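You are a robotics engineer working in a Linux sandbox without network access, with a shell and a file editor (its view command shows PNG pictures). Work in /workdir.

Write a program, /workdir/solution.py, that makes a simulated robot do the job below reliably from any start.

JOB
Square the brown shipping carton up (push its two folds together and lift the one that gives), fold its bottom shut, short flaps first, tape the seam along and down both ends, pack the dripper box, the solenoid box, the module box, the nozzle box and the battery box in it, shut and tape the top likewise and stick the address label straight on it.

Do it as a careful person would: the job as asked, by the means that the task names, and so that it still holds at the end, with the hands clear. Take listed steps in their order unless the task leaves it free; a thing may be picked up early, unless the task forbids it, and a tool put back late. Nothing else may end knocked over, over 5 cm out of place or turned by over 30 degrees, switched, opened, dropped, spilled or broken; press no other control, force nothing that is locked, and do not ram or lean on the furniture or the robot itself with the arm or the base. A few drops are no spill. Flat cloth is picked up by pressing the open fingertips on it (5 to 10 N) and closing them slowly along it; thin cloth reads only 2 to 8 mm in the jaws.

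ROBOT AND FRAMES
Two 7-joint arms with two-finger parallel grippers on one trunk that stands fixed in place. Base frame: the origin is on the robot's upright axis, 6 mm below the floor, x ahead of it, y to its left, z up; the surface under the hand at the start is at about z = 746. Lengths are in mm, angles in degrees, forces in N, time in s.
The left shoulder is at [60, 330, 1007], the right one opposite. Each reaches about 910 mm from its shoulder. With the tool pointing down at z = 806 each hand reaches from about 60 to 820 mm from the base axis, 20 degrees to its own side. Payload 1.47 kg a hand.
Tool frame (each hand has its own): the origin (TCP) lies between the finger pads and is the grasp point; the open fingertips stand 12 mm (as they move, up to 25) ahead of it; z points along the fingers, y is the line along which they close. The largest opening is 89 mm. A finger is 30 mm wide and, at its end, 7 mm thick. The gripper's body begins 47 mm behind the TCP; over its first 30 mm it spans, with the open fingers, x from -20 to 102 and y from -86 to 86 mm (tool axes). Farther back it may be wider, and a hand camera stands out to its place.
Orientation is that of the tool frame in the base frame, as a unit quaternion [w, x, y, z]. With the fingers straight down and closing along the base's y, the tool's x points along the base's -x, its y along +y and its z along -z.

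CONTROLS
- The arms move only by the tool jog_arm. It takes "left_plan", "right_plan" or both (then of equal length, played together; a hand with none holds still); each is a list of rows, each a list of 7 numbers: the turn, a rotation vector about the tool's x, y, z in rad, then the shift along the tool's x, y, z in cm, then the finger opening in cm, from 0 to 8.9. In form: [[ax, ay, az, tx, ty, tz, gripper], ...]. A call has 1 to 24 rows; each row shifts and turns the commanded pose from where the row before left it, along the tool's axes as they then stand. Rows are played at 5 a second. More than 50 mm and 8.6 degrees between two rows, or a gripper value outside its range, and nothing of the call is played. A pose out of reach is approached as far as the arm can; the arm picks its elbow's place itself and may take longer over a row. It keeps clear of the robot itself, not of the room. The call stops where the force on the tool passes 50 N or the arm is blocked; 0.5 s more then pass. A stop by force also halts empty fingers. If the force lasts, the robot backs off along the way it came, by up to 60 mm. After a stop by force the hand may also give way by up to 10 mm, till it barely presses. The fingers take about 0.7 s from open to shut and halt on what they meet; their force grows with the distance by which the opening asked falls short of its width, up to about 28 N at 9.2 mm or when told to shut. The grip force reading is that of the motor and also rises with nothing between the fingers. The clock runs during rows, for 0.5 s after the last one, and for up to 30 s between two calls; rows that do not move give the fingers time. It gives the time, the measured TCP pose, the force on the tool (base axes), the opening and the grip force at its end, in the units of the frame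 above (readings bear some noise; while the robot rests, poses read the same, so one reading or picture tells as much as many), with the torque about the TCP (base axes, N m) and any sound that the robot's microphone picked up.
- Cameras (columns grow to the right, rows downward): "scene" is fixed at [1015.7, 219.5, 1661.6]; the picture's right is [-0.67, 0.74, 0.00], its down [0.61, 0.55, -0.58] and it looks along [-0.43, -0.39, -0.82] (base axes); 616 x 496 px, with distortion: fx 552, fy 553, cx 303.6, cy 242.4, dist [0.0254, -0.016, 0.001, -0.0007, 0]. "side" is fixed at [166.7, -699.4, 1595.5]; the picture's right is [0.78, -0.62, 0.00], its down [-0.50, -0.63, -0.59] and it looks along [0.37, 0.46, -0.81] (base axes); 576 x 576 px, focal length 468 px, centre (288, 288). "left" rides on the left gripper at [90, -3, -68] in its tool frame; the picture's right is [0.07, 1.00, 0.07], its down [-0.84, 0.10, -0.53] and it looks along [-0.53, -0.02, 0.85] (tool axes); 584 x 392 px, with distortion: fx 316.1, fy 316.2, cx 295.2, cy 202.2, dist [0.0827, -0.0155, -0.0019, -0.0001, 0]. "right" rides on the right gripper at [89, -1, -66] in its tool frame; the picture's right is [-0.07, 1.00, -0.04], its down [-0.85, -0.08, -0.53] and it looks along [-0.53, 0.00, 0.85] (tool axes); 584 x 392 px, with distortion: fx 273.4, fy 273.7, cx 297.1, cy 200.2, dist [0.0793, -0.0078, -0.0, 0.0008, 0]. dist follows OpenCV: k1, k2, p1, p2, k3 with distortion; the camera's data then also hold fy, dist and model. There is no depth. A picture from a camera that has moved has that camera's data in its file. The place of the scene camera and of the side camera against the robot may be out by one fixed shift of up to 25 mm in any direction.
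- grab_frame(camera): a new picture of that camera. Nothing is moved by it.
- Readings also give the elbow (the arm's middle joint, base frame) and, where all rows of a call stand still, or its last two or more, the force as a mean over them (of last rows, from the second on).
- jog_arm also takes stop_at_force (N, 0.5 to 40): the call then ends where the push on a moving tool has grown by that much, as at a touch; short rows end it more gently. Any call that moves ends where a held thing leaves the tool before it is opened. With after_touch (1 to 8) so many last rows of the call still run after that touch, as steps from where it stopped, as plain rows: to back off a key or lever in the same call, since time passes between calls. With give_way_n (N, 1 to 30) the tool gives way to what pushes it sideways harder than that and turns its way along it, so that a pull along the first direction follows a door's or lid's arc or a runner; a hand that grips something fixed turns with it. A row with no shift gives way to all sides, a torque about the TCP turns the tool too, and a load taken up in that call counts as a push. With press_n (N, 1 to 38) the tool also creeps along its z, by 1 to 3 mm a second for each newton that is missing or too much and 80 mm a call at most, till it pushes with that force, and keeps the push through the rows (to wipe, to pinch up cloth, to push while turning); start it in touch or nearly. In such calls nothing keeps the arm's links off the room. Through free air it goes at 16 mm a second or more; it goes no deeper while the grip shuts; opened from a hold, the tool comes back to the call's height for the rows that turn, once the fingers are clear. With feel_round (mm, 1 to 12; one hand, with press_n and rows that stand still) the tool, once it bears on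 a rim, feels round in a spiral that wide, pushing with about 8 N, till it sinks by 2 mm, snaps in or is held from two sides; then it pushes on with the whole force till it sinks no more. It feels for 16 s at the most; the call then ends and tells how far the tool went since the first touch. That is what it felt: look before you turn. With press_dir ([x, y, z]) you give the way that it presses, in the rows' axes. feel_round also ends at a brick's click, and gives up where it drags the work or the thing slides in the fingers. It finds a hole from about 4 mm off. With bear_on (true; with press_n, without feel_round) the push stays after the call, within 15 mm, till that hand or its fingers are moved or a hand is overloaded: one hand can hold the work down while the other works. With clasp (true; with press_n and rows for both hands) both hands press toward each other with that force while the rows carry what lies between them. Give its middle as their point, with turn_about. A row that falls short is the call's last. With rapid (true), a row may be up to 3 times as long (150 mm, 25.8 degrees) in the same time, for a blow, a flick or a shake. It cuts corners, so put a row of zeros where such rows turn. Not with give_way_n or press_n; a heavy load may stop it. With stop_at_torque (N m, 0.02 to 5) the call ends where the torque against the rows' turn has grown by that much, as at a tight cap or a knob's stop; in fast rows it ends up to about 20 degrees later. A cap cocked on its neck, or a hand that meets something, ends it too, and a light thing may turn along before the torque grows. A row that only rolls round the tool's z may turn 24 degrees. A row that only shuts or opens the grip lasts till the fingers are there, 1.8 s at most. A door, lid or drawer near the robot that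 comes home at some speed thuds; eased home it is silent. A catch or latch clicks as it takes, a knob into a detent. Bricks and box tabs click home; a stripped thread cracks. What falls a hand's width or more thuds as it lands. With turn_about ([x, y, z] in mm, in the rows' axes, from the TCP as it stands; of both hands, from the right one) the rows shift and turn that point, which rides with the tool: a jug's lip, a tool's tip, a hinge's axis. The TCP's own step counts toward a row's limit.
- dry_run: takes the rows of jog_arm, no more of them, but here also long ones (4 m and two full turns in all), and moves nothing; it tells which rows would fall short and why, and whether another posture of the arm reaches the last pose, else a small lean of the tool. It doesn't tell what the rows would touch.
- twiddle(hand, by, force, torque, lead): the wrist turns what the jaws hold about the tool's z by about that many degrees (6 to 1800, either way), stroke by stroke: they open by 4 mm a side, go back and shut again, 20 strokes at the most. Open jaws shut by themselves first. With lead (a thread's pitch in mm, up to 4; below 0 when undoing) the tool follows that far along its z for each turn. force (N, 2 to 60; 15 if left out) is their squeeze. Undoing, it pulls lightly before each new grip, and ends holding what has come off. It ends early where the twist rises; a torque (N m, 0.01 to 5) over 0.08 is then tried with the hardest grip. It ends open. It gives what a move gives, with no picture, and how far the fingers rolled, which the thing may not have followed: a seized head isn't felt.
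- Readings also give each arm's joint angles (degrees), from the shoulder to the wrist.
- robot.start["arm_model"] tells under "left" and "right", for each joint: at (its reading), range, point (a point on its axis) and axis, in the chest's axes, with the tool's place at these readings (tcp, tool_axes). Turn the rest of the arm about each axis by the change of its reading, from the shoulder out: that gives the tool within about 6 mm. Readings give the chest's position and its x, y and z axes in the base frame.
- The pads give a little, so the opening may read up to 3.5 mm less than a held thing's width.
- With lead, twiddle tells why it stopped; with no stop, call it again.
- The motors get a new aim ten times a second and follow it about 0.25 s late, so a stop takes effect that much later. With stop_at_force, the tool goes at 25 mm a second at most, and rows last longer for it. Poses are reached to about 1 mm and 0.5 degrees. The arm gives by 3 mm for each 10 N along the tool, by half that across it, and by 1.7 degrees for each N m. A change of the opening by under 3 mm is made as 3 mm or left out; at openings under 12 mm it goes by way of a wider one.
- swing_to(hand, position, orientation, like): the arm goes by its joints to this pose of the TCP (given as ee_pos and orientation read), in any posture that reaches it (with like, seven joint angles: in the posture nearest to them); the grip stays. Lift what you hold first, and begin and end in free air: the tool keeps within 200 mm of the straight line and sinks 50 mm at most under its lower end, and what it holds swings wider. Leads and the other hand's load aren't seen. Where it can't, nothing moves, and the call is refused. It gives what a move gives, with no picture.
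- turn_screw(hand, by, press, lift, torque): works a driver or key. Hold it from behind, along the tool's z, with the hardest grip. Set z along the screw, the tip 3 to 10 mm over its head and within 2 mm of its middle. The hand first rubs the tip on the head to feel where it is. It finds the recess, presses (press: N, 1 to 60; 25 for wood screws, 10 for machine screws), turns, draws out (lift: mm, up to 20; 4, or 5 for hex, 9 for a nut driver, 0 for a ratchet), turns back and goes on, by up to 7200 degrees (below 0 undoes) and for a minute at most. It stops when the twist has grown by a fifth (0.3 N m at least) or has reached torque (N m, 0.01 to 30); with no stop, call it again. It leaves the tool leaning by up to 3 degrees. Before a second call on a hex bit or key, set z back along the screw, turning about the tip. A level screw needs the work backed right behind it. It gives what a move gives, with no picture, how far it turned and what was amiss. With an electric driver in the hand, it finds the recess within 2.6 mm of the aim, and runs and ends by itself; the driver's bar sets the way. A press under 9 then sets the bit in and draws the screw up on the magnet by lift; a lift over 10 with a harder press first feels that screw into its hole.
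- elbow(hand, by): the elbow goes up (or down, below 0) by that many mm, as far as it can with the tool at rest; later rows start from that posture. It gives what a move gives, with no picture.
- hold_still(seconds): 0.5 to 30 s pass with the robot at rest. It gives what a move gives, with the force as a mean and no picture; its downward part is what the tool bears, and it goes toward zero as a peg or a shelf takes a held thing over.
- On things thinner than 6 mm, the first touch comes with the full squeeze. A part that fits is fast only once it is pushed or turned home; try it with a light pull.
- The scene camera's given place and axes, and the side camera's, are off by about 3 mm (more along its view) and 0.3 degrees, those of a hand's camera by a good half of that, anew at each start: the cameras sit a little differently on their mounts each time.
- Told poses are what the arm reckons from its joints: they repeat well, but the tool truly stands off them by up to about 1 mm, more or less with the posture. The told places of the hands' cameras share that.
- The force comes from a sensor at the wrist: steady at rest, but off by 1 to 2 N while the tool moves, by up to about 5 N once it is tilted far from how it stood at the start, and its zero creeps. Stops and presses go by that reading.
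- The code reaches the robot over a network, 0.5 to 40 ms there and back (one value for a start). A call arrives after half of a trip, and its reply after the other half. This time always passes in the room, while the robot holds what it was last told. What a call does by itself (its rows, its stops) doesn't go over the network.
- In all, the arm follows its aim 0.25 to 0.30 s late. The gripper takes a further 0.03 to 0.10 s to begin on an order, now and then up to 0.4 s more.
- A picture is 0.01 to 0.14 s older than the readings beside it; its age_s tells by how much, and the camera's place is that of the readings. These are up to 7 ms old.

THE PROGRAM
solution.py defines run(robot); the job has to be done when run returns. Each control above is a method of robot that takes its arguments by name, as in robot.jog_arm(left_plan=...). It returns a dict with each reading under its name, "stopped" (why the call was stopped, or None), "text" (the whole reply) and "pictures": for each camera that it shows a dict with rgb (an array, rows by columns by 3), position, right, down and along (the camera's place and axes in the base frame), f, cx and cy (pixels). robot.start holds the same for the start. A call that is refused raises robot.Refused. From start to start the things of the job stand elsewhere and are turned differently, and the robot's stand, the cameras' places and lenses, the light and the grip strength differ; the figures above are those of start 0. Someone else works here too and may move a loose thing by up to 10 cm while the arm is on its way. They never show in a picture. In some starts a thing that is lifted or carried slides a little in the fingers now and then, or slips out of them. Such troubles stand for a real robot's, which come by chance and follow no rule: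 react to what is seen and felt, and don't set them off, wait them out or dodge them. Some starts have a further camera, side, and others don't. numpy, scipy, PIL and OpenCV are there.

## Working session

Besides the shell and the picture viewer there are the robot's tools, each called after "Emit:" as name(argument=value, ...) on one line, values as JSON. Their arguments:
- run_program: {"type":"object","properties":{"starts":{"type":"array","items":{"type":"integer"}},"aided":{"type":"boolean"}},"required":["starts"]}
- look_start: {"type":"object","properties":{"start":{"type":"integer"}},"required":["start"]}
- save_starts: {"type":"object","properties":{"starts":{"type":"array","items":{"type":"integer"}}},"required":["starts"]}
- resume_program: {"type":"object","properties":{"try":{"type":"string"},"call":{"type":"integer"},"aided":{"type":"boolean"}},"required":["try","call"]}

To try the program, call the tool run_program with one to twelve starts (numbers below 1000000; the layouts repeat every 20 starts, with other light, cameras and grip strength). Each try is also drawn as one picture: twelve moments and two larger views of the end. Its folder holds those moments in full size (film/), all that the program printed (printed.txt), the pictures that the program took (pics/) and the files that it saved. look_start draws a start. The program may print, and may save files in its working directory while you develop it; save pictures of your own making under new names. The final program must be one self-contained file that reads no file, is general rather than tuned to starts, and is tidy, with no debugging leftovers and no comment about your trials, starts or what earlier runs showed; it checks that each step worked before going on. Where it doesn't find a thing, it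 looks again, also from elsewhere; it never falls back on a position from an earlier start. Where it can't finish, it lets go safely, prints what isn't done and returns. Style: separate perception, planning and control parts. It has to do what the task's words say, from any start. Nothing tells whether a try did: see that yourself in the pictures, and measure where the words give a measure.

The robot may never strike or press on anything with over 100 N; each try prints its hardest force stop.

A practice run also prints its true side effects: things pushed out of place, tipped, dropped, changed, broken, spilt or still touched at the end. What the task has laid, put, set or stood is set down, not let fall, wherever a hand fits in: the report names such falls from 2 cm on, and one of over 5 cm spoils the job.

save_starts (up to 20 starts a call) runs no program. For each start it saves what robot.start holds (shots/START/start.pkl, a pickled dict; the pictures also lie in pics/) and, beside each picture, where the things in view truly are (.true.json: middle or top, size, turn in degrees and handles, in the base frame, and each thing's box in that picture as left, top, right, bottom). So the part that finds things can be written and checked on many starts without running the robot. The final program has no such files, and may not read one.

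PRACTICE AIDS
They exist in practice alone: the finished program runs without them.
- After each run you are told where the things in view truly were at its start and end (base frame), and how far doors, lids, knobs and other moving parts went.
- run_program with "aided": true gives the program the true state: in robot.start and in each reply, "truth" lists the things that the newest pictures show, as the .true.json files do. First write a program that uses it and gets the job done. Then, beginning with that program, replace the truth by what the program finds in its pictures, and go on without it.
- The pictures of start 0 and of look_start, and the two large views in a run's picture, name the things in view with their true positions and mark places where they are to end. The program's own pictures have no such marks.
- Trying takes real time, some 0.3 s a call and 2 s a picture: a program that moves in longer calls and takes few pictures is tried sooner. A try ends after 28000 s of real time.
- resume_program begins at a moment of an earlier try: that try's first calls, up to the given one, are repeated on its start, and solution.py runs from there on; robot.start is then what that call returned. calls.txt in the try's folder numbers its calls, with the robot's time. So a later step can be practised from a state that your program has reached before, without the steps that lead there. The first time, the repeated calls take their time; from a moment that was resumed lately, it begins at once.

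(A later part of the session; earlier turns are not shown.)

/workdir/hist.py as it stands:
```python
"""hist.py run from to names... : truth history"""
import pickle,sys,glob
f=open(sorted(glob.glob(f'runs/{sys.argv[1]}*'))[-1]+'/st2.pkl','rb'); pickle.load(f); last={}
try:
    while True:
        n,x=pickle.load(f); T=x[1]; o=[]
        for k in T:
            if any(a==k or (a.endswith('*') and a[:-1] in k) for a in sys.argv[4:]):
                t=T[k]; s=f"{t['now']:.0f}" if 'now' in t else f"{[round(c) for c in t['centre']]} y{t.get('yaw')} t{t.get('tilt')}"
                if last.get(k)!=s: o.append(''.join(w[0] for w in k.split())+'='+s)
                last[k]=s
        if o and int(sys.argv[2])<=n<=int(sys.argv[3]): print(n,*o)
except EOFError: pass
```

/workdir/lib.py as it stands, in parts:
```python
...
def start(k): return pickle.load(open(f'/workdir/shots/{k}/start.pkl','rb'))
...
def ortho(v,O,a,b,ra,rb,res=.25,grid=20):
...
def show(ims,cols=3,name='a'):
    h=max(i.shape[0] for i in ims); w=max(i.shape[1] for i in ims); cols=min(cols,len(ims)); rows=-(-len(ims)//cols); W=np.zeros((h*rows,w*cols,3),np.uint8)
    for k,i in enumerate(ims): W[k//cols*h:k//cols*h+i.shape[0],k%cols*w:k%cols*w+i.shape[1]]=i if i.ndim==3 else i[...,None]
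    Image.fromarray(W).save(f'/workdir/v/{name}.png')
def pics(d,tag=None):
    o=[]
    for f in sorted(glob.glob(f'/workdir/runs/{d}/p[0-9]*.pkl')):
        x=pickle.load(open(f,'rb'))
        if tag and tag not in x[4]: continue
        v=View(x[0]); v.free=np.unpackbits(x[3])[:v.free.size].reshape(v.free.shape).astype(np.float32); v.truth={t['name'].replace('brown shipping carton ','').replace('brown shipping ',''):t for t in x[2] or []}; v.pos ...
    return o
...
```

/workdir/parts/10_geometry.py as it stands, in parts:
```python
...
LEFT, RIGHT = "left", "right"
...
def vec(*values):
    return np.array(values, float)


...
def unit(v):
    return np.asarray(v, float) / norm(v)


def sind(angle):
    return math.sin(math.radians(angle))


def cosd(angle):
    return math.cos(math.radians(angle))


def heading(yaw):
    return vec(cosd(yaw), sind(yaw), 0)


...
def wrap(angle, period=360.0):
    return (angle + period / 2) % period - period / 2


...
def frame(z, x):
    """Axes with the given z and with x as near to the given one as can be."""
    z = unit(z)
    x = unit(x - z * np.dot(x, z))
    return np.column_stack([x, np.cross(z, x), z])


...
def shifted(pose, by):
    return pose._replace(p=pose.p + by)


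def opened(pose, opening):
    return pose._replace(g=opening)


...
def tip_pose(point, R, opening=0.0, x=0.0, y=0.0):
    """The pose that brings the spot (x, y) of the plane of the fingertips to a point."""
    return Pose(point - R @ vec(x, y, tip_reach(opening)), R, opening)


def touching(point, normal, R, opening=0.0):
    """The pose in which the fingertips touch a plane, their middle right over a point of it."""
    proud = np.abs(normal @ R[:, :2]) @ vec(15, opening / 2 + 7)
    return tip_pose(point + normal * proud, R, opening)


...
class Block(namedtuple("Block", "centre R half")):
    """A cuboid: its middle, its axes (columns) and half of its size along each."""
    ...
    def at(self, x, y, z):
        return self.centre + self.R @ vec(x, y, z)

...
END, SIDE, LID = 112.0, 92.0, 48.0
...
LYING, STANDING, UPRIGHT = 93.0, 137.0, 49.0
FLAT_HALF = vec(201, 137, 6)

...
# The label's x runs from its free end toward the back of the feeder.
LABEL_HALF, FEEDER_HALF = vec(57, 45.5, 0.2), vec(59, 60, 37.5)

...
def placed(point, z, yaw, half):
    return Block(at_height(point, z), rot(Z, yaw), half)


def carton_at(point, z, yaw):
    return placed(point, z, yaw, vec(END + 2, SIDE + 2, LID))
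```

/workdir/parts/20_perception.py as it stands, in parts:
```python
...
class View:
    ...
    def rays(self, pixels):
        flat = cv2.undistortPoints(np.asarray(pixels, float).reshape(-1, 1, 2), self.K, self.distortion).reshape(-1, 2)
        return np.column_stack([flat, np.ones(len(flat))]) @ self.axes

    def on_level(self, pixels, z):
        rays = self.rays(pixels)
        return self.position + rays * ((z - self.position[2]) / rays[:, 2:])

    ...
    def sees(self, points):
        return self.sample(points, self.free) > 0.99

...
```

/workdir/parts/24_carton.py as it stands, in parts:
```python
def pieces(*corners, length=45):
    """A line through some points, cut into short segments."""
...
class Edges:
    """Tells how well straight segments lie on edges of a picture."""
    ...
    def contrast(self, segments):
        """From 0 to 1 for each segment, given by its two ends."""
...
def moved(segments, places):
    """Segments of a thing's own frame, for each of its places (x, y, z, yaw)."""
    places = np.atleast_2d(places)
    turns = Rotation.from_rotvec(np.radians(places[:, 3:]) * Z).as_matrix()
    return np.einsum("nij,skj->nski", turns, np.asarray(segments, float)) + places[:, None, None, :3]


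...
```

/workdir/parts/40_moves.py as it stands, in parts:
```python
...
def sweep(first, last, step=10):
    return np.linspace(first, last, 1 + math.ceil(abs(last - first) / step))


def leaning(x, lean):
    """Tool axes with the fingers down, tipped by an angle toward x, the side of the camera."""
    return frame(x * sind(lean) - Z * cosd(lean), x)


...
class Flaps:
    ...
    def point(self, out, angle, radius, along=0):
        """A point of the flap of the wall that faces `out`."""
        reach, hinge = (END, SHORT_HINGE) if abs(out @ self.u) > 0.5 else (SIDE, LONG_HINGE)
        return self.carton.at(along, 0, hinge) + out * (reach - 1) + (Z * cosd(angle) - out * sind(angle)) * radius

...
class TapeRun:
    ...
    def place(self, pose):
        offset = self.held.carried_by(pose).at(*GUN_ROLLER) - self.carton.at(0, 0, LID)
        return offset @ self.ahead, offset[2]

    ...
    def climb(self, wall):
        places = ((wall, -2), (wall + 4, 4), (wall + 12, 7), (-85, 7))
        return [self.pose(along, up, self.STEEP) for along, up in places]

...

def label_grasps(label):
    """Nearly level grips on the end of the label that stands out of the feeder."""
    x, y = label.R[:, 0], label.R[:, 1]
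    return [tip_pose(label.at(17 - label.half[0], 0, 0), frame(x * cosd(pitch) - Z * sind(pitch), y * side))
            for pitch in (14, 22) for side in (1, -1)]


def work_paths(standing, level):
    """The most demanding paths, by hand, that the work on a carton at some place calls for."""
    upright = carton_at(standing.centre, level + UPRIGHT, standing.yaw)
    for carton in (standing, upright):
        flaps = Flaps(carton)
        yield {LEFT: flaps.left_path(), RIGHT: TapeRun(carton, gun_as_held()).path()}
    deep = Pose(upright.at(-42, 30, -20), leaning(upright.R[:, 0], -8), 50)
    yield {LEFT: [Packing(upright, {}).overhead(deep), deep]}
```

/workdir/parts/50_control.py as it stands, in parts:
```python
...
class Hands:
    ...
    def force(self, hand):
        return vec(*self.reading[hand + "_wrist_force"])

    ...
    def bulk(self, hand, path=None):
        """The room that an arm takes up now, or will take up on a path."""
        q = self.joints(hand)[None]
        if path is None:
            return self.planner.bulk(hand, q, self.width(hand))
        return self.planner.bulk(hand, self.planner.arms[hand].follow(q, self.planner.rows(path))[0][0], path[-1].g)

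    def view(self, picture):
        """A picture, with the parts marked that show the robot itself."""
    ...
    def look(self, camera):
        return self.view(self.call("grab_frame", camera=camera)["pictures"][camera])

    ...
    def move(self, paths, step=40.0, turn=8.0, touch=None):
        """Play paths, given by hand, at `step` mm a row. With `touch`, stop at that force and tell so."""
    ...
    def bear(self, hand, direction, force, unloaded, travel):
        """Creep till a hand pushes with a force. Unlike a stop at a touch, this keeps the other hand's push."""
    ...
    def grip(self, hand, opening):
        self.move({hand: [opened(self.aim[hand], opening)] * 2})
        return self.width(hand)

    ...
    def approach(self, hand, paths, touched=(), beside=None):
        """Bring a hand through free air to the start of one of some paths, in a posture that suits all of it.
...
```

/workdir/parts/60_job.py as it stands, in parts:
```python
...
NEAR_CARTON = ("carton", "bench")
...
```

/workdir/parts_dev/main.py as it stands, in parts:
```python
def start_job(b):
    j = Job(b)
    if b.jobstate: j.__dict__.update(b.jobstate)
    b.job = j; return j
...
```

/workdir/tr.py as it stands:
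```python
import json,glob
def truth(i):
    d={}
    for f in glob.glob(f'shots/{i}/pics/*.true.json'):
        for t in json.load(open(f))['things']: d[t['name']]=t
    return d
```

View /workdir/v/a.png

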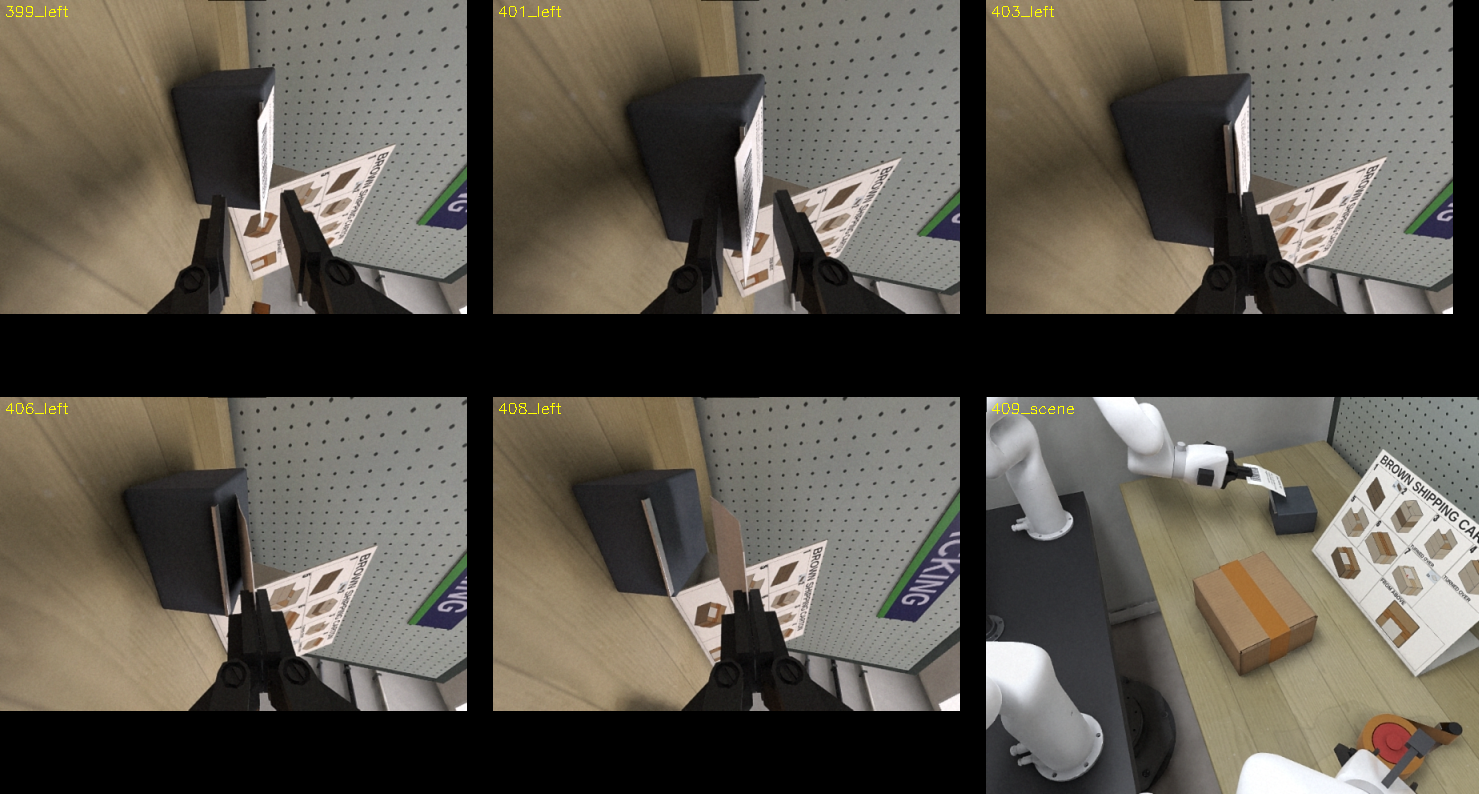

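```bash
cd /workdir && python3 - <<'E'
from lib import *
vs=pics('042_start2')
a,b=vs[4],vs[5]
def tri(vs,ps):
    A=0;B=0
    for v,p in zip(vs,ps):
        d=unit(v.rays(np.array([p]))[0]); M=np.eye(3)-np.outer(d,d); A=A+M; B=B+M@v.position
    return np.linalg.solve(A,B)
L=placed(vec(687,144.5,0),805.5,-11.8,LABEL_HALF)
for pa,pb in (((215/.8,(506-397)/.8),((646-493)/.8,(500-397)/.8)),((229/.8,(612-397)/.8),((671-493)/.8,(594-397)/.8))):
    print((tri((a,b),(pa,pb))-L.centre)@L.R)
show([cv2.resize(v.rgb[100:300,170:370],None,fx=2.5,fy=2.5,interpolation=cv2.INTER_CUBIC) for v in vs[2:6]],4)
E
```

```text
[-26.8  49.   -1.9]
[-28.2 -48.3  -0.9]
```

View /workdir/v/a.png

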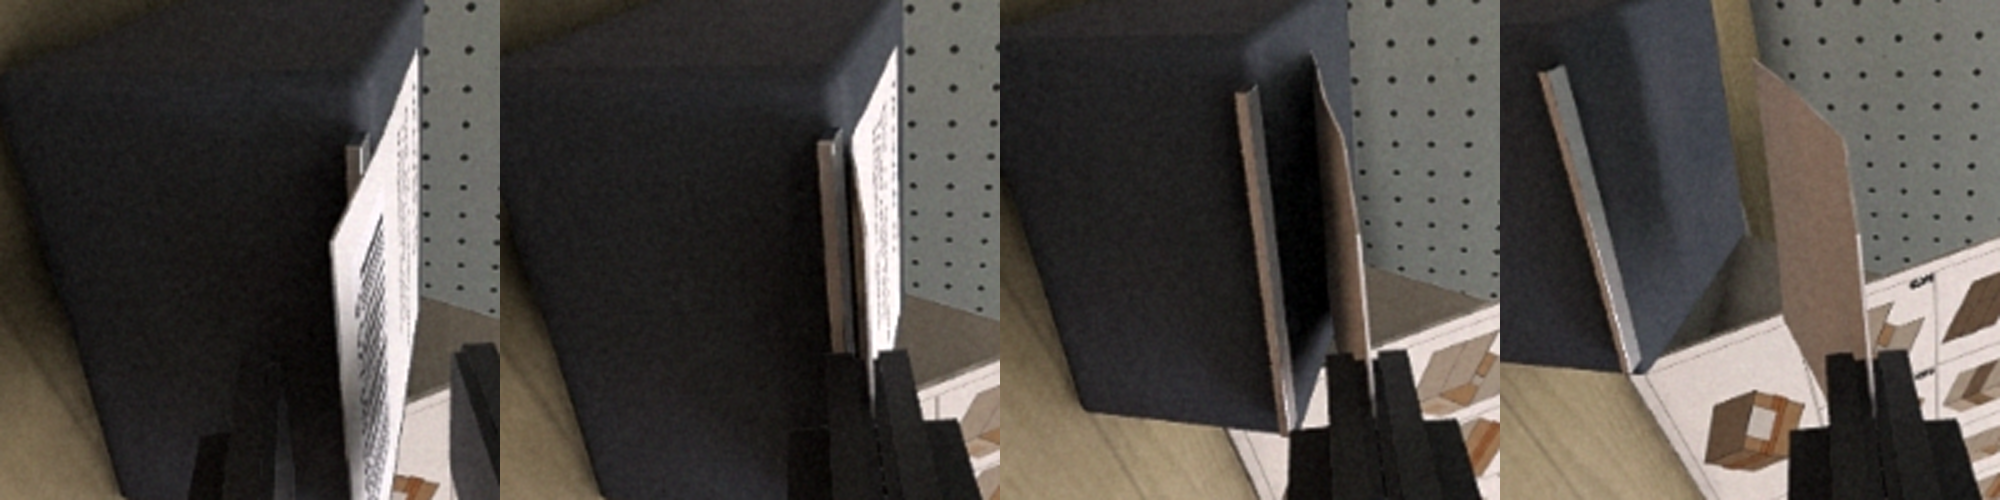

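```bash
cd /workdir
python3 - <<'E'
p='parts/40_moves.py'; s=open(p).read()
a=s.index('def label_grasps'); b=s.index('def work_paths')
s=s[:a]+'''def pinching(point, ahead, pitch, flip):
    """The pose that holds the label by its end, so that the spot where it bends is at a point."""
    R = frame(ahead * cosd(pitch) - Z * sind(pitch), np.cross(Z, ahead) * flip)
    return tip_pose(point - R[:, 2] * (LABEL_BEND - 18), R)


def label_grasps(label):
    """Nearly level grips on the end of the label that stands out of the feeder."""
    return [pinching(label.at(LABEL_BEND - label.half[0], 0, 0), label.R[:, 0], pitch, flip)
            for pitch in (14, 22, 30) for flip in (1, -1)]


class Labelling:
    """The label comes in from the left, its drooping end first, and lies down on one long flap."""

    def __init__(self, carton, side, flip):
        self.u, self.flip = carton.R[:, 0], flip
        self.place = Block(carton.at(0, side * 44, LID), carton.R, LABEL_HALF)

    def laying(self):
        end, free = LABEL_HALF[0], 2 * LABEL_HALF[0] - LABEL_BEND
        path = [pinching(self.place.at(end - free * cosd(slope), 0, free * sind(slope) + 1), self.u, 40, self.flip)
                for slope in sweep(54, 0)]
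        return [shifted(path[0], Z * 50)] + path

    def leaving(self):
        pose = opened(self.laying()[-1], 14)
        return [pose, shifted(pose, -self.u * 26), shifted(pose, Z * 60 - self.u * 130)]

    def pressing(self, along, across=0, above=0):
        return touching(self.place.at(along, across, above), Z, leaning(self.u, -8))


'''+s[b:]
open(p,'w').write(s)
p='parts/10_geometry.py'; s=open(p).read()
s=s.replace('''LABEL_HALF, FEEDER_HALF = vec(57, 45.5, 0.2), vec(59, 60, 37.5)''','''LABEL_HALF, FEEDER_HALF, LABEL_BEND = vec(57, 45.5, 0.2), vec(59, 60, 37.5), 38.0''')
open(p,'w').write(s)
E
cat > parts_dev/x8.py <<'E'
def main(b):
    j = start_job(b); hands = b
    def lt(tag): print('#', b.n, tag, [(vec(*t['centre']) - way.place.centre) @ way.place.R for n, t in b.T.items() if 'address' in n], {k: v for n, t in b.T.items() if 'address' in n for k, v in t.items() if k in ('yaw', 'tilt', 'foot_top_z')}, b.force(LEFT), b.force(RIGHT))
    ways = [Labelling(j.carton, side, flip) for side in (-1, 1) for flip in (1, -1)]
    way = ways[hands.approach(LEFT, [w.laying() + w.leaving() for w in ways], NEAR_CARTON)]
    hands.approach(RIGHT, [[way.pressing(120, 0, 70), way.pressing(36), way.pressing(-36)]], (*NEAR_CARTON, LEFT), hands.bulk(LEFT, way.laying()))
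    b.look(LEFT); b.look(RIGHT); lt('above')
    for p in way.laying()[1::2]:
        hands.move({LEFT: p}, step=8); lt('lay')
    b.look(LEFT)
    un = hands.force(RIGHT)
    hands.move({RIGHT: [way.pressing(36, 0, 25), way.pressing(36, 0, 2)]}, step=20); hands.bear(RIGHT, -Z, 8, un, 10); lt('press')
    hands.move({RIGHT: [way.pressing(36, 0, 8), way.pressing(10, 0, 8), way.pressing(10, 0, 0)]}, step=10); hands.bear(RIGHT, -Z, 8, un, 10); lt('press')
    for p in way.leaving():
        hands.move({LEFT: p}, step=8); lt('leave'); b.look(LEFT)
    hands.move({RIGHT: [way.pressing(10, 0, 25), way.pressing(-36, 0, 25), way.pressing(-36, 0, 0)]}, step=10); hands.bear(RIGHT, -Z, 8, un, 10); lt('press')
    hands.move({RIGHT: way.pressing(0, 0, 120)}); b.look(RIGHT); lt('end')
E
./b "aided x8" 042_start2 356
```

```text
(no output)
```

Emit:
resume_program(try="042_start2", call=356, aided=true)

```text
start 2: the program ran to its end; ended at 675 s after 28 calls; force stops 0; side effects: pk module broken; picture: runs/043_start2/film.png
truly, at the start (base frame, mm): brown shipping carton middle [443.0, -189.0, 732.0], turned -88.0 degrees; dripper box middle [364.0, 100.0, 750.0], turned -92.0 degrees; brown shipping carton inside top [403.0, -190.0, 824.0], turned -88.0 degrees; solenoid box middle [390.0, 282.0, 752.0], turned 84.0 degrees; module box middle [434.0, 75.0, 747.0], turned 68.0 degrees; nozzle box middle [558.0, 97.0, 745.0], turned -40.0 degrees; battery box middle [467.0, 176.0, 741.0], turned 158.0 degrees; address label middle [687.0, 145.0, 806.0], turned -102.0 degrees; brown shipping carton left bottom flap middle [354.0, -172.0, 739.0], turned to 0.0 degrees (shut 90.0, open 0.0); brown shipping carton left wall middle [442.0, -169.0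, 739.0], turned to 2.0 degrees (shut 90.0, open 0.0); brown shipping carton front bottom flap middle [351.0, -193.0, 732.0], turned to 0.0 degrees (shut 90.0, open 0.0); label feeder middle [712.0, 140.0, 768.0], turned -102.0 degrees; brown shipping carton left top flap middle [529.0, -165.0, 739.0], turned to 0.0 degrees (shut 90.0, open 0.0); brown shipping carton front top flap middle [534.0, -185.0, 732.0], turned to 0.0 degrees (shut 90.0, open 0.0); brown shipping carton back bottom flap middle [359.0, -372.0, 742.0], turned to 0.0 degrees (shut 90.0, open 0.0); brown shipping carton back wall middle [450.0, -369.0, 742.0], turned to 178.0 degrees (shut 90.0, open 0.0)
truly, at the end (base frame, mm): brown shipping carton middle [578.0, -157.0, 778.0], turned -81.0 degrees; address label middle [440.0, -175.0, 825.0], turned -171.0 degrees; brown shipping carton back top flap middle [442.0, -181.0, 823.0], turned to 90.2 degrees (shut 90.0, open 0.0); brown shipping carton left top flap middle [477.0, -107.0, 820.0], turned to 89.9 degrees (shut 90.0, open 0.0); brown shipping carton left wall middle [470.0, -62.0, 778.0], turned to 89.5 degrees (shut 90.0, open 0.0); brown shipping carton right top flap middle [498.0, -238.0, 820.0], turned to 89.9 degrees (shut 90.0, open 0.0); brown shipping carton front top flap middle [533.0, -165.0, 823.0], turned to 90.2 degrees (shut 90.0, open 0.0); brown shipping carton back wall middle [397.0, -188.0, 778.0], turned to 90.5 degrees (shut 90.0, open 0.0); brown shipping carton right wall middle [505.0, -283.0, 778.0], turned to 89.5 degrees (shut 90.0, open 0.0); label feeder middle [712.0, 140.0, 768.0], turned -102.0 degrees; leaflet middle [834.0, -196.0, 863.0], turned -84.0 degrees
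truly, parts that move: brown shipping carton left bottom flap turns from 90 (shut) to 0 (open) degrees: 0 at the start, 0 to 0 on the way, 0 at the end; brown shipping carton left wall turns from 90 (shut) to 0 (open) degrees: 2 at the start, 2 to 89.5 on the way, 89.5 at the end; brown shipping carton front bottom flap turns from 90 (shut) to 0 (open) degrees: 0 at the start, 0 to 0 on the way, 0 at the end; brown shipping carton left top flap turns from 90 (shut) to 0 (open) degrees: 0 at the start, 0 to 90 on the way, 89.9 at the end; brown shipping carton front top flap turns from 90 (shut) to 0 (open) degrees: 0 at the start, 0 to 90.2 on the way, 90.2 at the end; brown shipping carton back bottom flap turns from 90 (shut) to 0 (open) degrees: 0 at the start, 0 to 0 on the way, 0 at the end; brown shipping carton back wall turns from 90 (shut) to 0 (open) degrees: 178 at the start, 90.5 to 178 on the way, 90.5 at the end; brown shipping carton back top flap turns from 90 (shut) to 0 (open) degrees: 90.2 at the start, 90.2 to 90.2 on the way, 90.2 at the end
# 362 above [array([24.1, -0.4, 91.9])] {'yaw': -171.0, 'tilt': 51, 'foot_top_z': [875.0, 962.0]} [-1.4 -0.8  1.1] [-0.2 -0.3 -1.1]
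# 363 lay [array([24.1, -0.4, 41.9])] {'yaw': -171.0, 'tilt': 51, 'foot_top_z': [825.0, 912.0]} [-1.4 -0.9  1. ] [-0.2 -0.3 -0.6]
# 364 lay [array([14.9, -1. , 32.9])] {'yaw': -171.0, 'tilt': 38, 'foot_top_z': [825.0, 896.0]} [-1.5 -1.   0.9] [-0.5 -0.3 -0.8]
# 365 lay [array([ 9. , -0.1, 22.9])] {'yaw': -171.0, 'tilt': 24, 'foot_top_z': [825.0, 875.0]} [-1.6 -0.9  0.9] [-0.4 -0.1 -0.8]
# 366 lay [array([ 7.8, -0.9, 10.9])] {'yaw': -171.0, 'tilt': 0, 'foot_top_z': [825.0, 851.0]} [-1.9 -0.6  1.5] [-0.4 -0.3 -0.9]
# 370 press [array([ 7.8, -0.9, 10.9])] {'yaw': -171.0, 'tilt': 0, 'foot_top_z': [825.0, 851.0]} [-1.2 -1.2  0.9] [-3.6 -0.7  6. ]
# 373 press [array([ 7.8, -0.9, 10.9])] {'yaw': -171.0, 'tilt': 0, 'foot_top_z': [825.0, 850.0]} [-1.6 -0.7  1. ] [-3.3 -1.3  5.9]
# 374 leave [array([ 5.7, -1.6,  7.9])] {'yaw': -171.0, 'tilt': 0, 'foot_top_z': [825.0, 844.0]} [-1.4 -0.7  0.9] [-3.3 -1.5  6.2]
# 376 leave [array([ 3.7, -1.3, -2.1])] {'yaw': -171.0, 'tilt': 0, 'foot_top_z': [825.0, 826.0]} [-1.7 -0.9  0.8] [-3.4 -1.6  6.3]
# 378 leave [array([ 3.7, -1.3, -2.1])] {'yaw': -171.0, 'tilt': 0, 'foot_top_z': [825.0, 826.0]} [-1.4 -1.2  0.8] [-3.2 -1.1  6.2]
# 382 press [array([ 3.7, -1.3, -2.1])] {'yaw': -171.0, 'tilt': 0, 'foot_top_z': [825.0, 826.0]} [-1.5 -1.1  0.8] [-4.4 -2.3  8. ]
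# 384 end [array([ 3.7, -1.3, -2.1])] {'yaw': -171.0, 'tilt': 0, 'foot_top_z': [825.0, 826.0]} [-1.6 -0.9  1.1] [-0.6 -0.6 -1.2]
#384 end, real 71s cpu 1s
```

```bash
cd /workdir && python3 hist.py 043 356 384 carton | cut -c1-120 | uniq -f1 | head -20; ./m 4 0.7 . 8
```

```text
356 c=[574, -150, 778] y-81.0 t90
358 c=[578, -157, 778] y-81.0 t90
```

View /workdir/v/a.png

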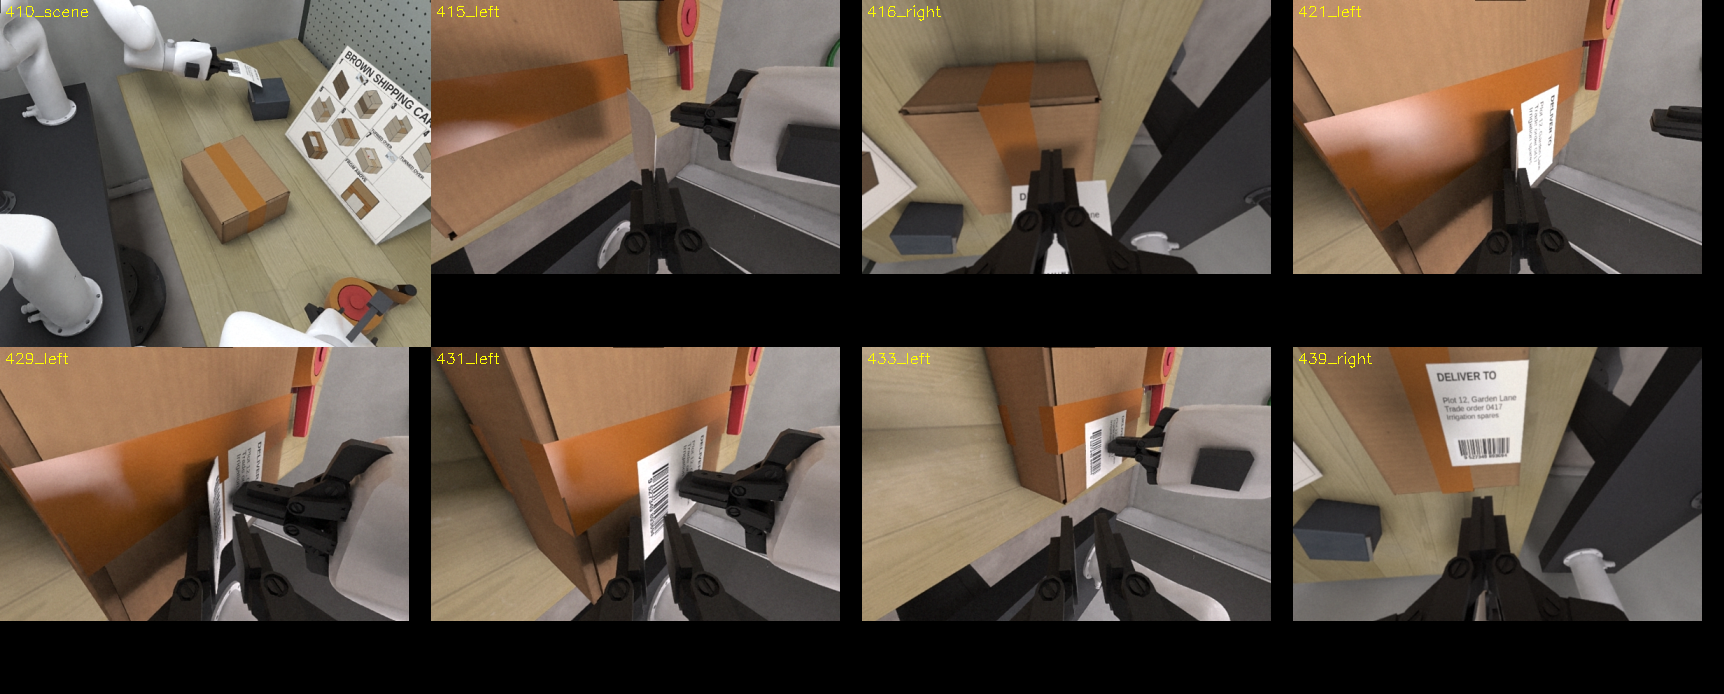

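```bash
cd /workdir; grep -E '^#20[3-7] ' runs/036_start2/trace.txt | cut -c1-140; cat > parts_dev/x8.py <<'E'
def main(b):
    j = start_job(b); print(b.T['module box']['size'])
    for a in np.arange(47, 34, -1.):
        b.grip(LEFT, 53); w = b.grip(LEFT, a); print(a, w, b.reading['left_grip_force'], b.reading.get('heard'), end=' | ')
        if b.reading.get('heard'): break
E
./b "aided x8" 036_start2 205
```

```text
#203 t390 jog_a pack._approach | l [433.9  74.8 871. ] F[ 0.4 -0.2 -0.2] w65.9 
#204 t391 jog_a lift_box.move | l [433.   75.8 805.4] F[ 0.3 -0.2 -0.2] w65.9 
#205 t393 jog_a lift_box.move | l [433.1  75.7 760.9] F[ 0.3 -0.2  0.1] w65.9 
#206 t395 jog_a lift_box.grip | l [433.1  75.8 761.4] F[ 0.3 -0.3  0.2] w40.6 {'heard': 'crack'}
#207 t396 jog_a lift_box.shift | l [434.   75.3 771.5] F[ 0.3 -0.3 -0.3] w40.6 
```

Emit:
resume_program(try="036_start2", call=205, aided=true)

```text
start 2: the program ran to its end; ended at 424 s after 26 calls; force stops 0; side effects: pk module is still touched; picture: runs/044_start2/film.png
truly, at the start (base frame, mm): brown shipping carton middle [443.0, -189.0, 732.0], turned -88.0 degrees; dripper box middle [364.0, 100.0, 750.0], turned -92.0 degrees; brown shipping carton inside top [403.0, -190.0, 824.0], turned -88.0 degrees; solenoid box middle [390.0, 282.0, 752.0], turned 84.0 degrees; module box middle [434.0, 75.0, 747.0], turned 68.0 degrees; nozzle box middle [558.0, 97.0, 745.0], turned -40.0 degrees; battery box middle [467.0, 176.0, 741.0], turned 158.0 degrees; address label middle [687.0, 145.0, 806.0], turned -102.0 degrees; brown shipping carton left bottom flap middle [354.0, -172.0, 739.0], turned to 0.0 degrees (shut 90.0, open 0.0); brown shipping carton left wall middle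 [442.0, -169.0, 739.0], turned to 2.0 degrees (shut 90.0, open 0.0); brown shipping carton front bottom flap middle [351.0, -193.0, 732.0], turned to 0.0 degrees (shut 90.0, open 0.0); label feeder middle [712.0, 140.0, 768.0], turned -102.0 degrees; brown shipping carton left top flap middle [529.0, -165.0, 739.0], turned to 0.0 degrees (shut 90.0, open 0.0); brown shipping carton front top flap middle [534.0, -185.0, 732.0], turned to 0.0 degrees (shut 90.0, open 0.0); brown shipping carton back bottom flap middle [359.0, -372.0, 742.0], turned to 0.0 degrees (shut 90.0, open 0.0); brown shipping carton back wall middle [450.0, -369.0, 742.0], turned to 178.0 degrees (shut 90.0, open 0.0)
truly, at the end (base frame, mm): brown shipping carton middle [573.0, -149.0, 778.0], turned -81.0 degrees; dripper box middle [489.0, -213.0, 757.0], turned -81.0 degrees; solenoid box middle [540.0, -112.0, 759.0], turned 100.0 degrees; module box middle [433.0, 75.0, 747.0], turned 68.0 degrees; address label middle [687.0, 145.0, 806.0], turned -102.0 degrees; brown shipping carton left wall middle [464.0, -55.0, 778.0], turned to 89.5 degrees (shut 90.0, open 0.0); brown shipping carton left top flap middle [464.0, -55.0, 865.0], turned to -0.0 degrees (shut 90.0, open 0.0); brown shipping carton left bottom flap middle [472.0, -100.0, 736.0], turned to 89.9 degrees (shut 90.0, open 0.0); brown shipping carton back bottom flap middle [437.0, -173.0, 732.0], turned to 90.2 degrees (shut 90.0, open 0.0); brown shipping carton front bottom flap middle [528.0, -157.0, 732.0], turned to 90.2 degrees (shut 90.0, open 0.0); brown shipping carton back wall middle [392.0, -181.0, 778.0], turned to 90.5 degrees (shut 90.0, open 0.0); brown shipping carton back top flap middle [393.0, -181.0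, 869.0], turned to 1.4 degrees (shut 90.0, open 0.0); brown shipping carton front top flap middle [573.0, -149.0, 869.0], turned to 0.6 degrees (shut 90.0, open 0.0); label feeder middle [712.0, 140.0, 768.0], turned -102.0 degrees; brown shipping carton right top flap middle [501.0, -275.0, 865.0], turned to 0.1 degrees (shut 90.0, open 0.0); brown shipping carton right bottom flap middle [493.0, -230.0, 736.0], turned to 89.9 degrees (shut 90.0, open 0.0)
truly, parts that move: brown shipping carton left bottom flap turns from 90 (shut) to 0 (open) degrees: 0 at the start, -0.1 to 117.3 on the way, 89.9 at the end; brown shipping carton left wall turns from 90 (shut) to 0 (open) degrees: 2 at the start, 2 to 89.5 on the way, 89.5 at the end; brown shipping carton front bottom flap turns from 90 (shut) to 0 (open) degrees: 0 at the start, 0 to 90.3 on the way, 90.2 at the end; brown shipping carton left top flap turns from 90 (shut) to 0 (open) degrees: 0 at the start, 0 to 0 on the way, -0 at the end; brown shipping carton front top flap turns from 90 (shut) to 0 (open) degrees: 0 at the start, 0 to 1.5 on the way, 0.6 at the end; brown shipping carton back bottom flap turns from 90 (shut) to 0 (open) degrees: 0 at the start, -1.5 to 90.3 on the way, 90.2 at the end; brown shipping carton back wall turns from 90 (shut) to 0 (open) degrees: 178 at the start, 90.5 to 178 on the way, 90.5 at the end; brown shipping carton right bottom flap turns from 90 (shut) to 0 (open) degrees: 0 at the start, -0.1 to 115.8 on the way, 89.9 at the end
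[69.0, 44.0, 34.0]
47.0 46.8 0.0 None | 46.0 46.0 0.1 None | 45.0 44.9 0.1 None | 44.0 44.5 0.8 None | 43.0 44.5 2.8 None | 42.0 44.1 4.9 None | 41.0 44.1 7.5 None | 40.0 44.1 8.4 None | 39.0 43.7 11.0 None | 38.0 43.7 13.8 None | 37.0 43.7 16.0 None | 36.0 43.7 17.0 None | 35.0 42.9 20.3 None | #231 end, real 19s cpu 1s
```

```bash
cd /workdir; python3 - <<'E'
from lib import *
vs=pics('03[136]_start2','locate_carton')
print([v.file[-28:] for v in vs])
show([cv2.resize(v.rgb,None,fx=.8,fy=.8,interpolation=cv2.INTER_AREA) for v in vs],4)
E
```

```text
['ns/031_start2/p0031_left.pkl', 'ns/033_start2/p0031_left.pkl', 's/033_start2/p0049_right.pkl', 's/036_start2/p0081_right.pkl', 'ns/036_start2/p0130_left.pkl', 'ns/036_start2/p0158_left.pkl', 'ns/036_start2/p0179_left.pkl', 'ns/036_start2/p0200_left.pkl', 'ns/036_start2/p0220_left.pkl', 'ns/036_start2/p0239_left.pkl', 'ns/036_start2/p0255_left.pkl', 's/036_start2/p0289_right.pkl', 'ns/036_start2/p0336_left.pkl']
```

View /workdir/v/a.png

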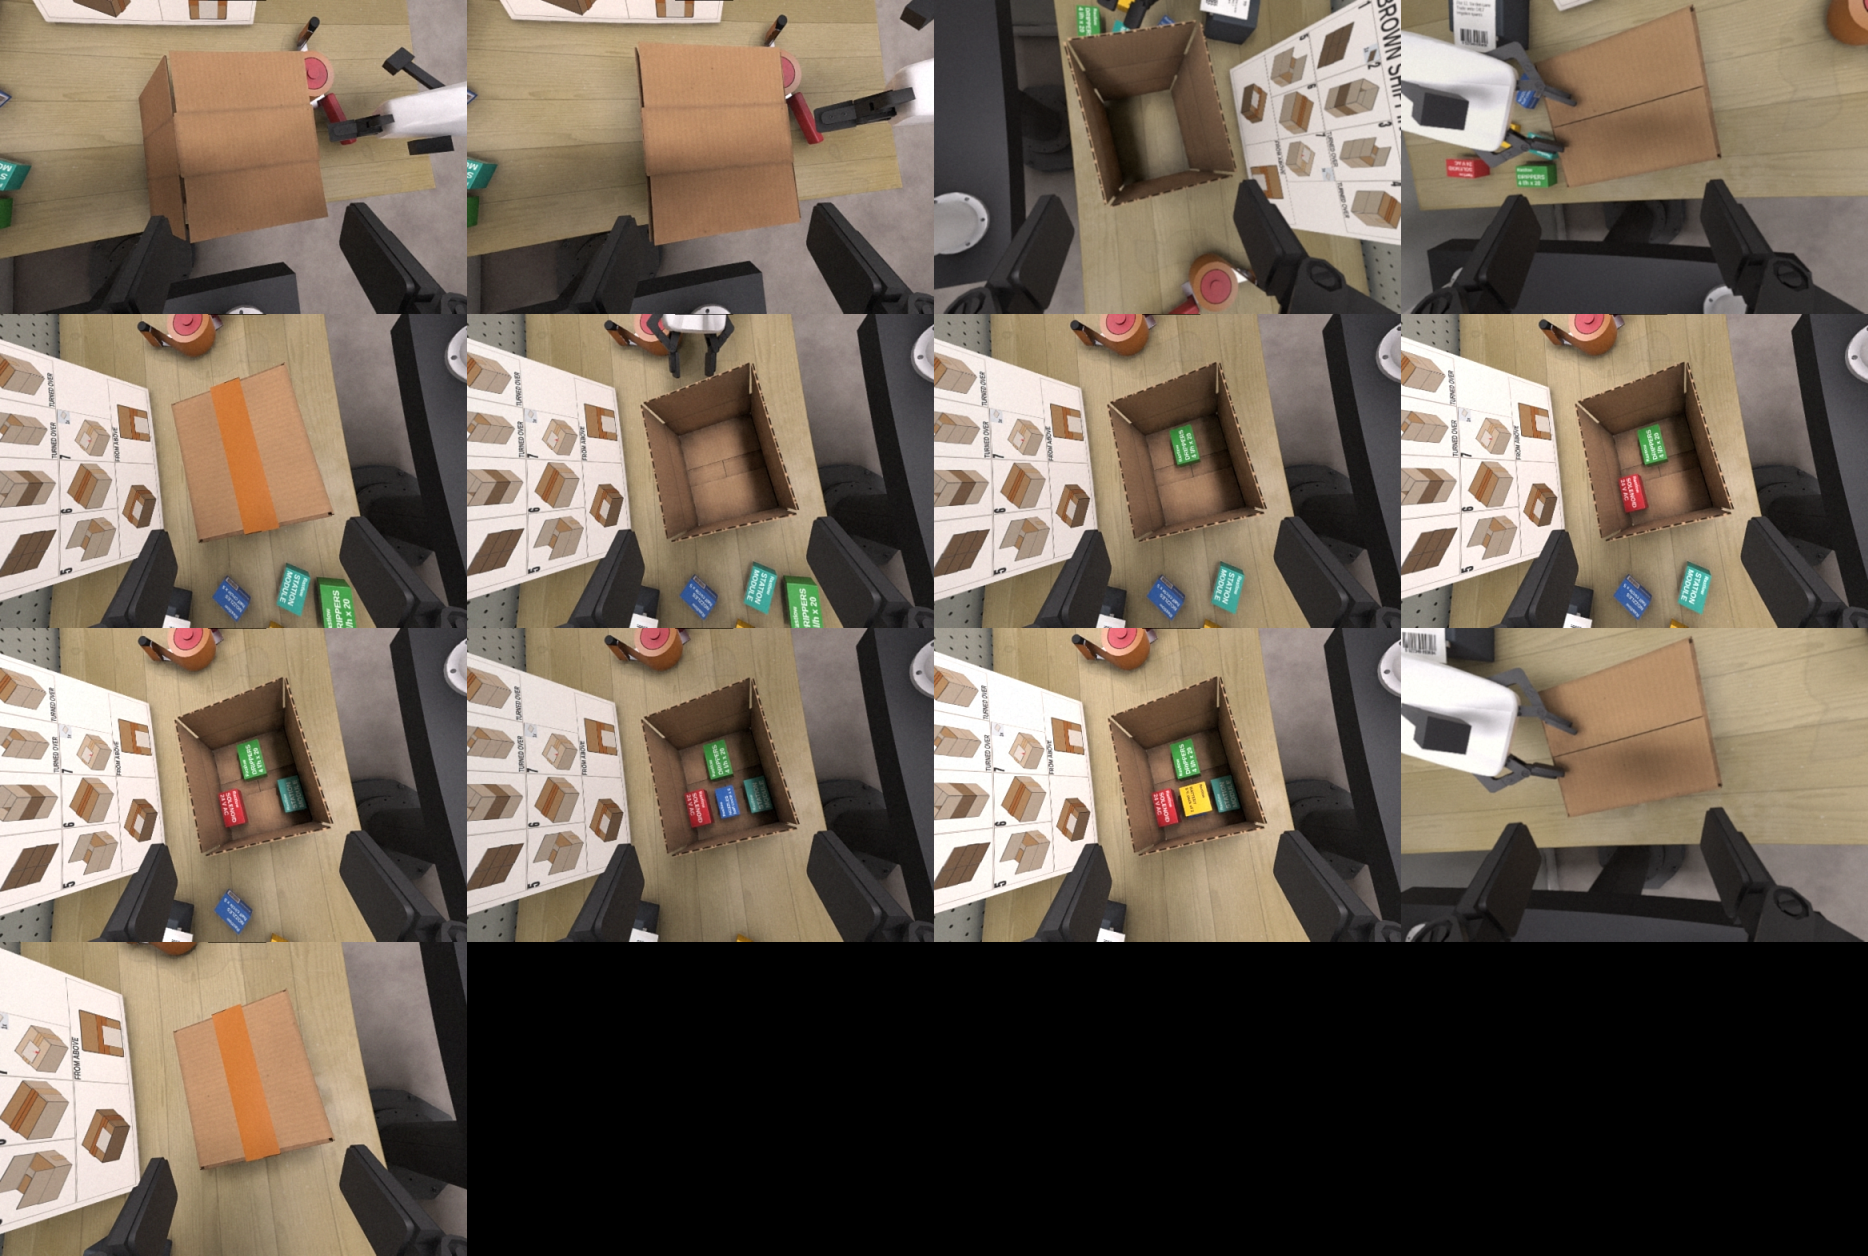

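```bash
cd /workdir && cat >> parts/24_carton.py <<'E'

def rectangle(x, y, z):
    return pieces((x, y, z), (-x, y, z), (-x, -y, z), (x, -y, z), (x, y, z))


def carton_edges(state, skew):
    """The edges that the erect carton shows from above, in its own frame. The lying tube is seen from its left."""
    if state == "tube":
        segments = (rectangle(END - 1, STANDING - 1, SIDE)
                    + pieces((-END, 133, SIDE), (-END, 133, -SIDE), (-END, -133, -SIDE), (-END, -133, SIDE)))
    elif state == "open":
        segments = rectangle(END - 1, SIDE - 1, STANDING - 3)
    else:
        segments = rectangle(END - 1, SIDE, LID)
        for y in (0,) if state == "shut" else (-TAPE, TAPE):
            segments += pieces((-100, y, LID), (100, y, LID))
    segments = np.array(segments, float)
    segments[..., 0] += sind(skew) * segments[..., 2 if state == "tube" else 1]
    return segments


def fit_carton(view, state, guess):
    """The erect carton, near a guess or up to a hand's length off it, and by what angle its walls are askew."""
    coarse, fine, z = Edges(view, 2.2), Edges(view, 0.8), guess.centre[2]

    def segments(x):
        return moved(carton_edges(state, x[3]), (x[0], x[1], z, x[2]))[0]

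    found = []
    for reach, turn in ((24, 8), (126, 32)):
        shifts = np.arange(-reach, reach + 1, 6)
        places = np.array(list(itertools.product(shifts, shifts, [0], [0]))) + (*guess.centre, guess.yaw)
        starts = []
        for angle in range(-turn, turn + 1, 4):
            score = coarse.contrast(moved(carton_edges(state, 0), places + (0, 0, 0, angle))).sum(1)
            starts.append(vec(*places[score.argmax(), :2], guess.yaw + angle, 0))
        if state == "tube":
            starts += [start + (*heading(start[2])[:2] * -SIDE * sind(skew), 0, skew) for start in starts for skew in (-8, 8, 16, 24)]
        for edges in (coarse, fine):
            starts = [climb(lambda x: edges.contrast(segments(x)).sum(), starts, vec(3, 3, 1.5, 2), 3)[1]]
        x, y, yaw, skew = best = starts[0]
        seen = view.sees(segments(best)).all(1)
        quality = fine.contrast(segments(best))[seen].mean() if seen.mean() > 0.55 else 0
        found.append((quality, (carton_at((x, y), z, yaw), skew)))
        if quality > 0.62:
            break
    quality, result = max(found, key=score_of)
    fit_carton.q = [q for q, _ in found]
    return result if quality > 0.5 else None

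E
sed -i 's/^FLAT_HALF = vec(201, 137, 6)/FLAT_HALF, TAPE = vec(201, 137, 6), 24.0/' parts/10_geometry.py
cat > t_carton.py <<'E'
from lib import *
import sys,time
vs=pics(sys.argv[1],'locate_carton'); rs=np.random.default_rng(1); ims=[]
for v in vs:
    T=v.truth; st='tube' if 'square' in v.tag else 'shut' if 'fold' in v.tag else 'taped' if 'tape' in v.tag else 'open'
    if 'carton' not in T: print(v.file,'no truth'); continue
    f=vec(*T['carton']['centre']); yaw=-80+wrap(T['carton']['yaw']+80,180)
    if st=='tube':
        a=T['left wall']['now']; c=f+heading(yaw)*91*cosd(a)+Z*91
    else:
        m=v.on_level([[290,150]],f[2]+90)[0]; n=heading(yaw+90); c=f+n*91*np.sign((m-f)@n); a=T.get('left wall',{}).get('now')
    for d in (10,70):
        t=time.time(); r=fit_carton(v,st,carton_at(c+rs.choice([-1,1],3)*d,c[2],yaw+rs.choice([-1,1])*d/3.5))
        print(v.file[-26:-4] if d==10 else '',st,a,np.round(fit_carton.q,2).tolist(),r and ((r[0].centre-c)@r[0].R)[:2],r and np.array([r[0].yaw-yaw,r[1]]),f'{time.time()-t:.1f}s',end=' |')
    print()
E
python3 t_carton.py '03[136]_start2'
```

```text
/workdir/runs/031_start2/p0031_left.pkl no truth
/033_start2/p0031_left tube 94.8 [0.85] [-11.8   0.8] [0.1 2.6] 0.2s | tube 94.8 [0.43, 0.85] [-11.9   0.8] [0.1 2.6] 1.7s |
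033_start2/p0049_right open 89.3 [0.83] [0.7 3.5] [-0.2  1.1] 0.1s | open 89.3 [0.48, 0.83] [0.7 3.5] [-0.2  1. ] 0.9s |
036_start2/p0081_right shut 89.5 [0.8] [2.9 2.2] [-0.5  0.8] 0.2s | shut 89.5 [0.0, 0.8] [2.9 2.2] [-0.4  0.9] 0.9s |
/036_start2/p0130_left taped 89.5 [0.86] [0.8 0.5] [-0.1  0.6] 0.1s | taped 89.5 [0.37, 0.86] [0.8 0.5] [-0.1  0.6] 1.1s |
/036_start2/p0158_left open None [0.88] [2.9 1.9] [ 0.6 -0.4] 0.2s | open None [0.5, 0.88] [2.9 2. ] [ 0.6 -0.4] 1.0s |
/036_start2/p0179_left open 89.5 [0.87] [2.8 0.7] [1.6 0.6] 0.1s | open 89.5 [0.47, 0.88] [2.6 2.3] [ 0.6 -0.4] 0.8s |
/036_start2/p0200_left open 89.5 [0.87] [2.5 0.4] [1.7 0.7] 0.1s | open 89.5 [0.63] [-82.4 -46.8] [-11.1   7.3] 0.1s |
/036_start2/p0220_left open 89.5 [0.88] [2.8 2.2] [ 0.6 -0.4] 0.1s | open 89.5 [0.56, 0.88] [2.7 2.1] [ 0.6 -0.3] 0.9s |
/036_start2/p0239_left open 89.5 [0.87] [2.5 2.1] [ 0.6 -0.4] 0.1s | open 89.5 [0.52, 0.86] [2.4 0.5] [1.7 0.7] 0.8s |
/036_start2/p0255_left open 89.5 [0.88] [2.7 2.1] [ 0.6 -0.4] 0.1s | open 89.5 [0.59, 0.88] [2.8 2.1] [ 0.7 -0.4] 0.8s |
036_start2/p0289_right shut 89.5 [0.76] [2.9 0.4] [1.3 0.2] 0.2s | shut 89.5 [0.37, 0.76] [3.  0.3] [1.2 0. ] 0.9s |
/036_start2/p0336_left taped 89.5 [0.85] [ 1.1 -1.4] [ 0.4 -0.6] 0.2s | taped 89.5 [0.42, 0.85] [ 1.1 -1.4] [ 0.4 -0.5] 1.2s |
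```

```bash
cd /workdir && python3 - <<'E'
from lib import *
vs=pics('03[36]_start2','locate_carton'); ims=[]
for i,st,h in ((0,'tube',94),(4,'open',134),(2,'shut',48),(11,'taped',48)):
    v=vs[i];T=v.truth; f=vec(*T['carton']['centre']); yaw=-80+wrap(T['carton']['yaw']+80,180)
    m=v.on_level([[290,150]],f[2]+90)[0]; n=heading(yaw+90); c=f+Z*92 if st=='tube' else f+n*91*np.sign((m-f)@n)
    C,sk=fit_carton(v,st,carton_at(c,c[2],yaw))
    ims.append(ortho(v,C.at(h*sind(sk) if st=='tube' else 0,0,h),C.R[:,0],-C.R[:,1],(-130,130),(-145,145),.55,20))
show(ims,4)
E
```

```text
(no output)
```

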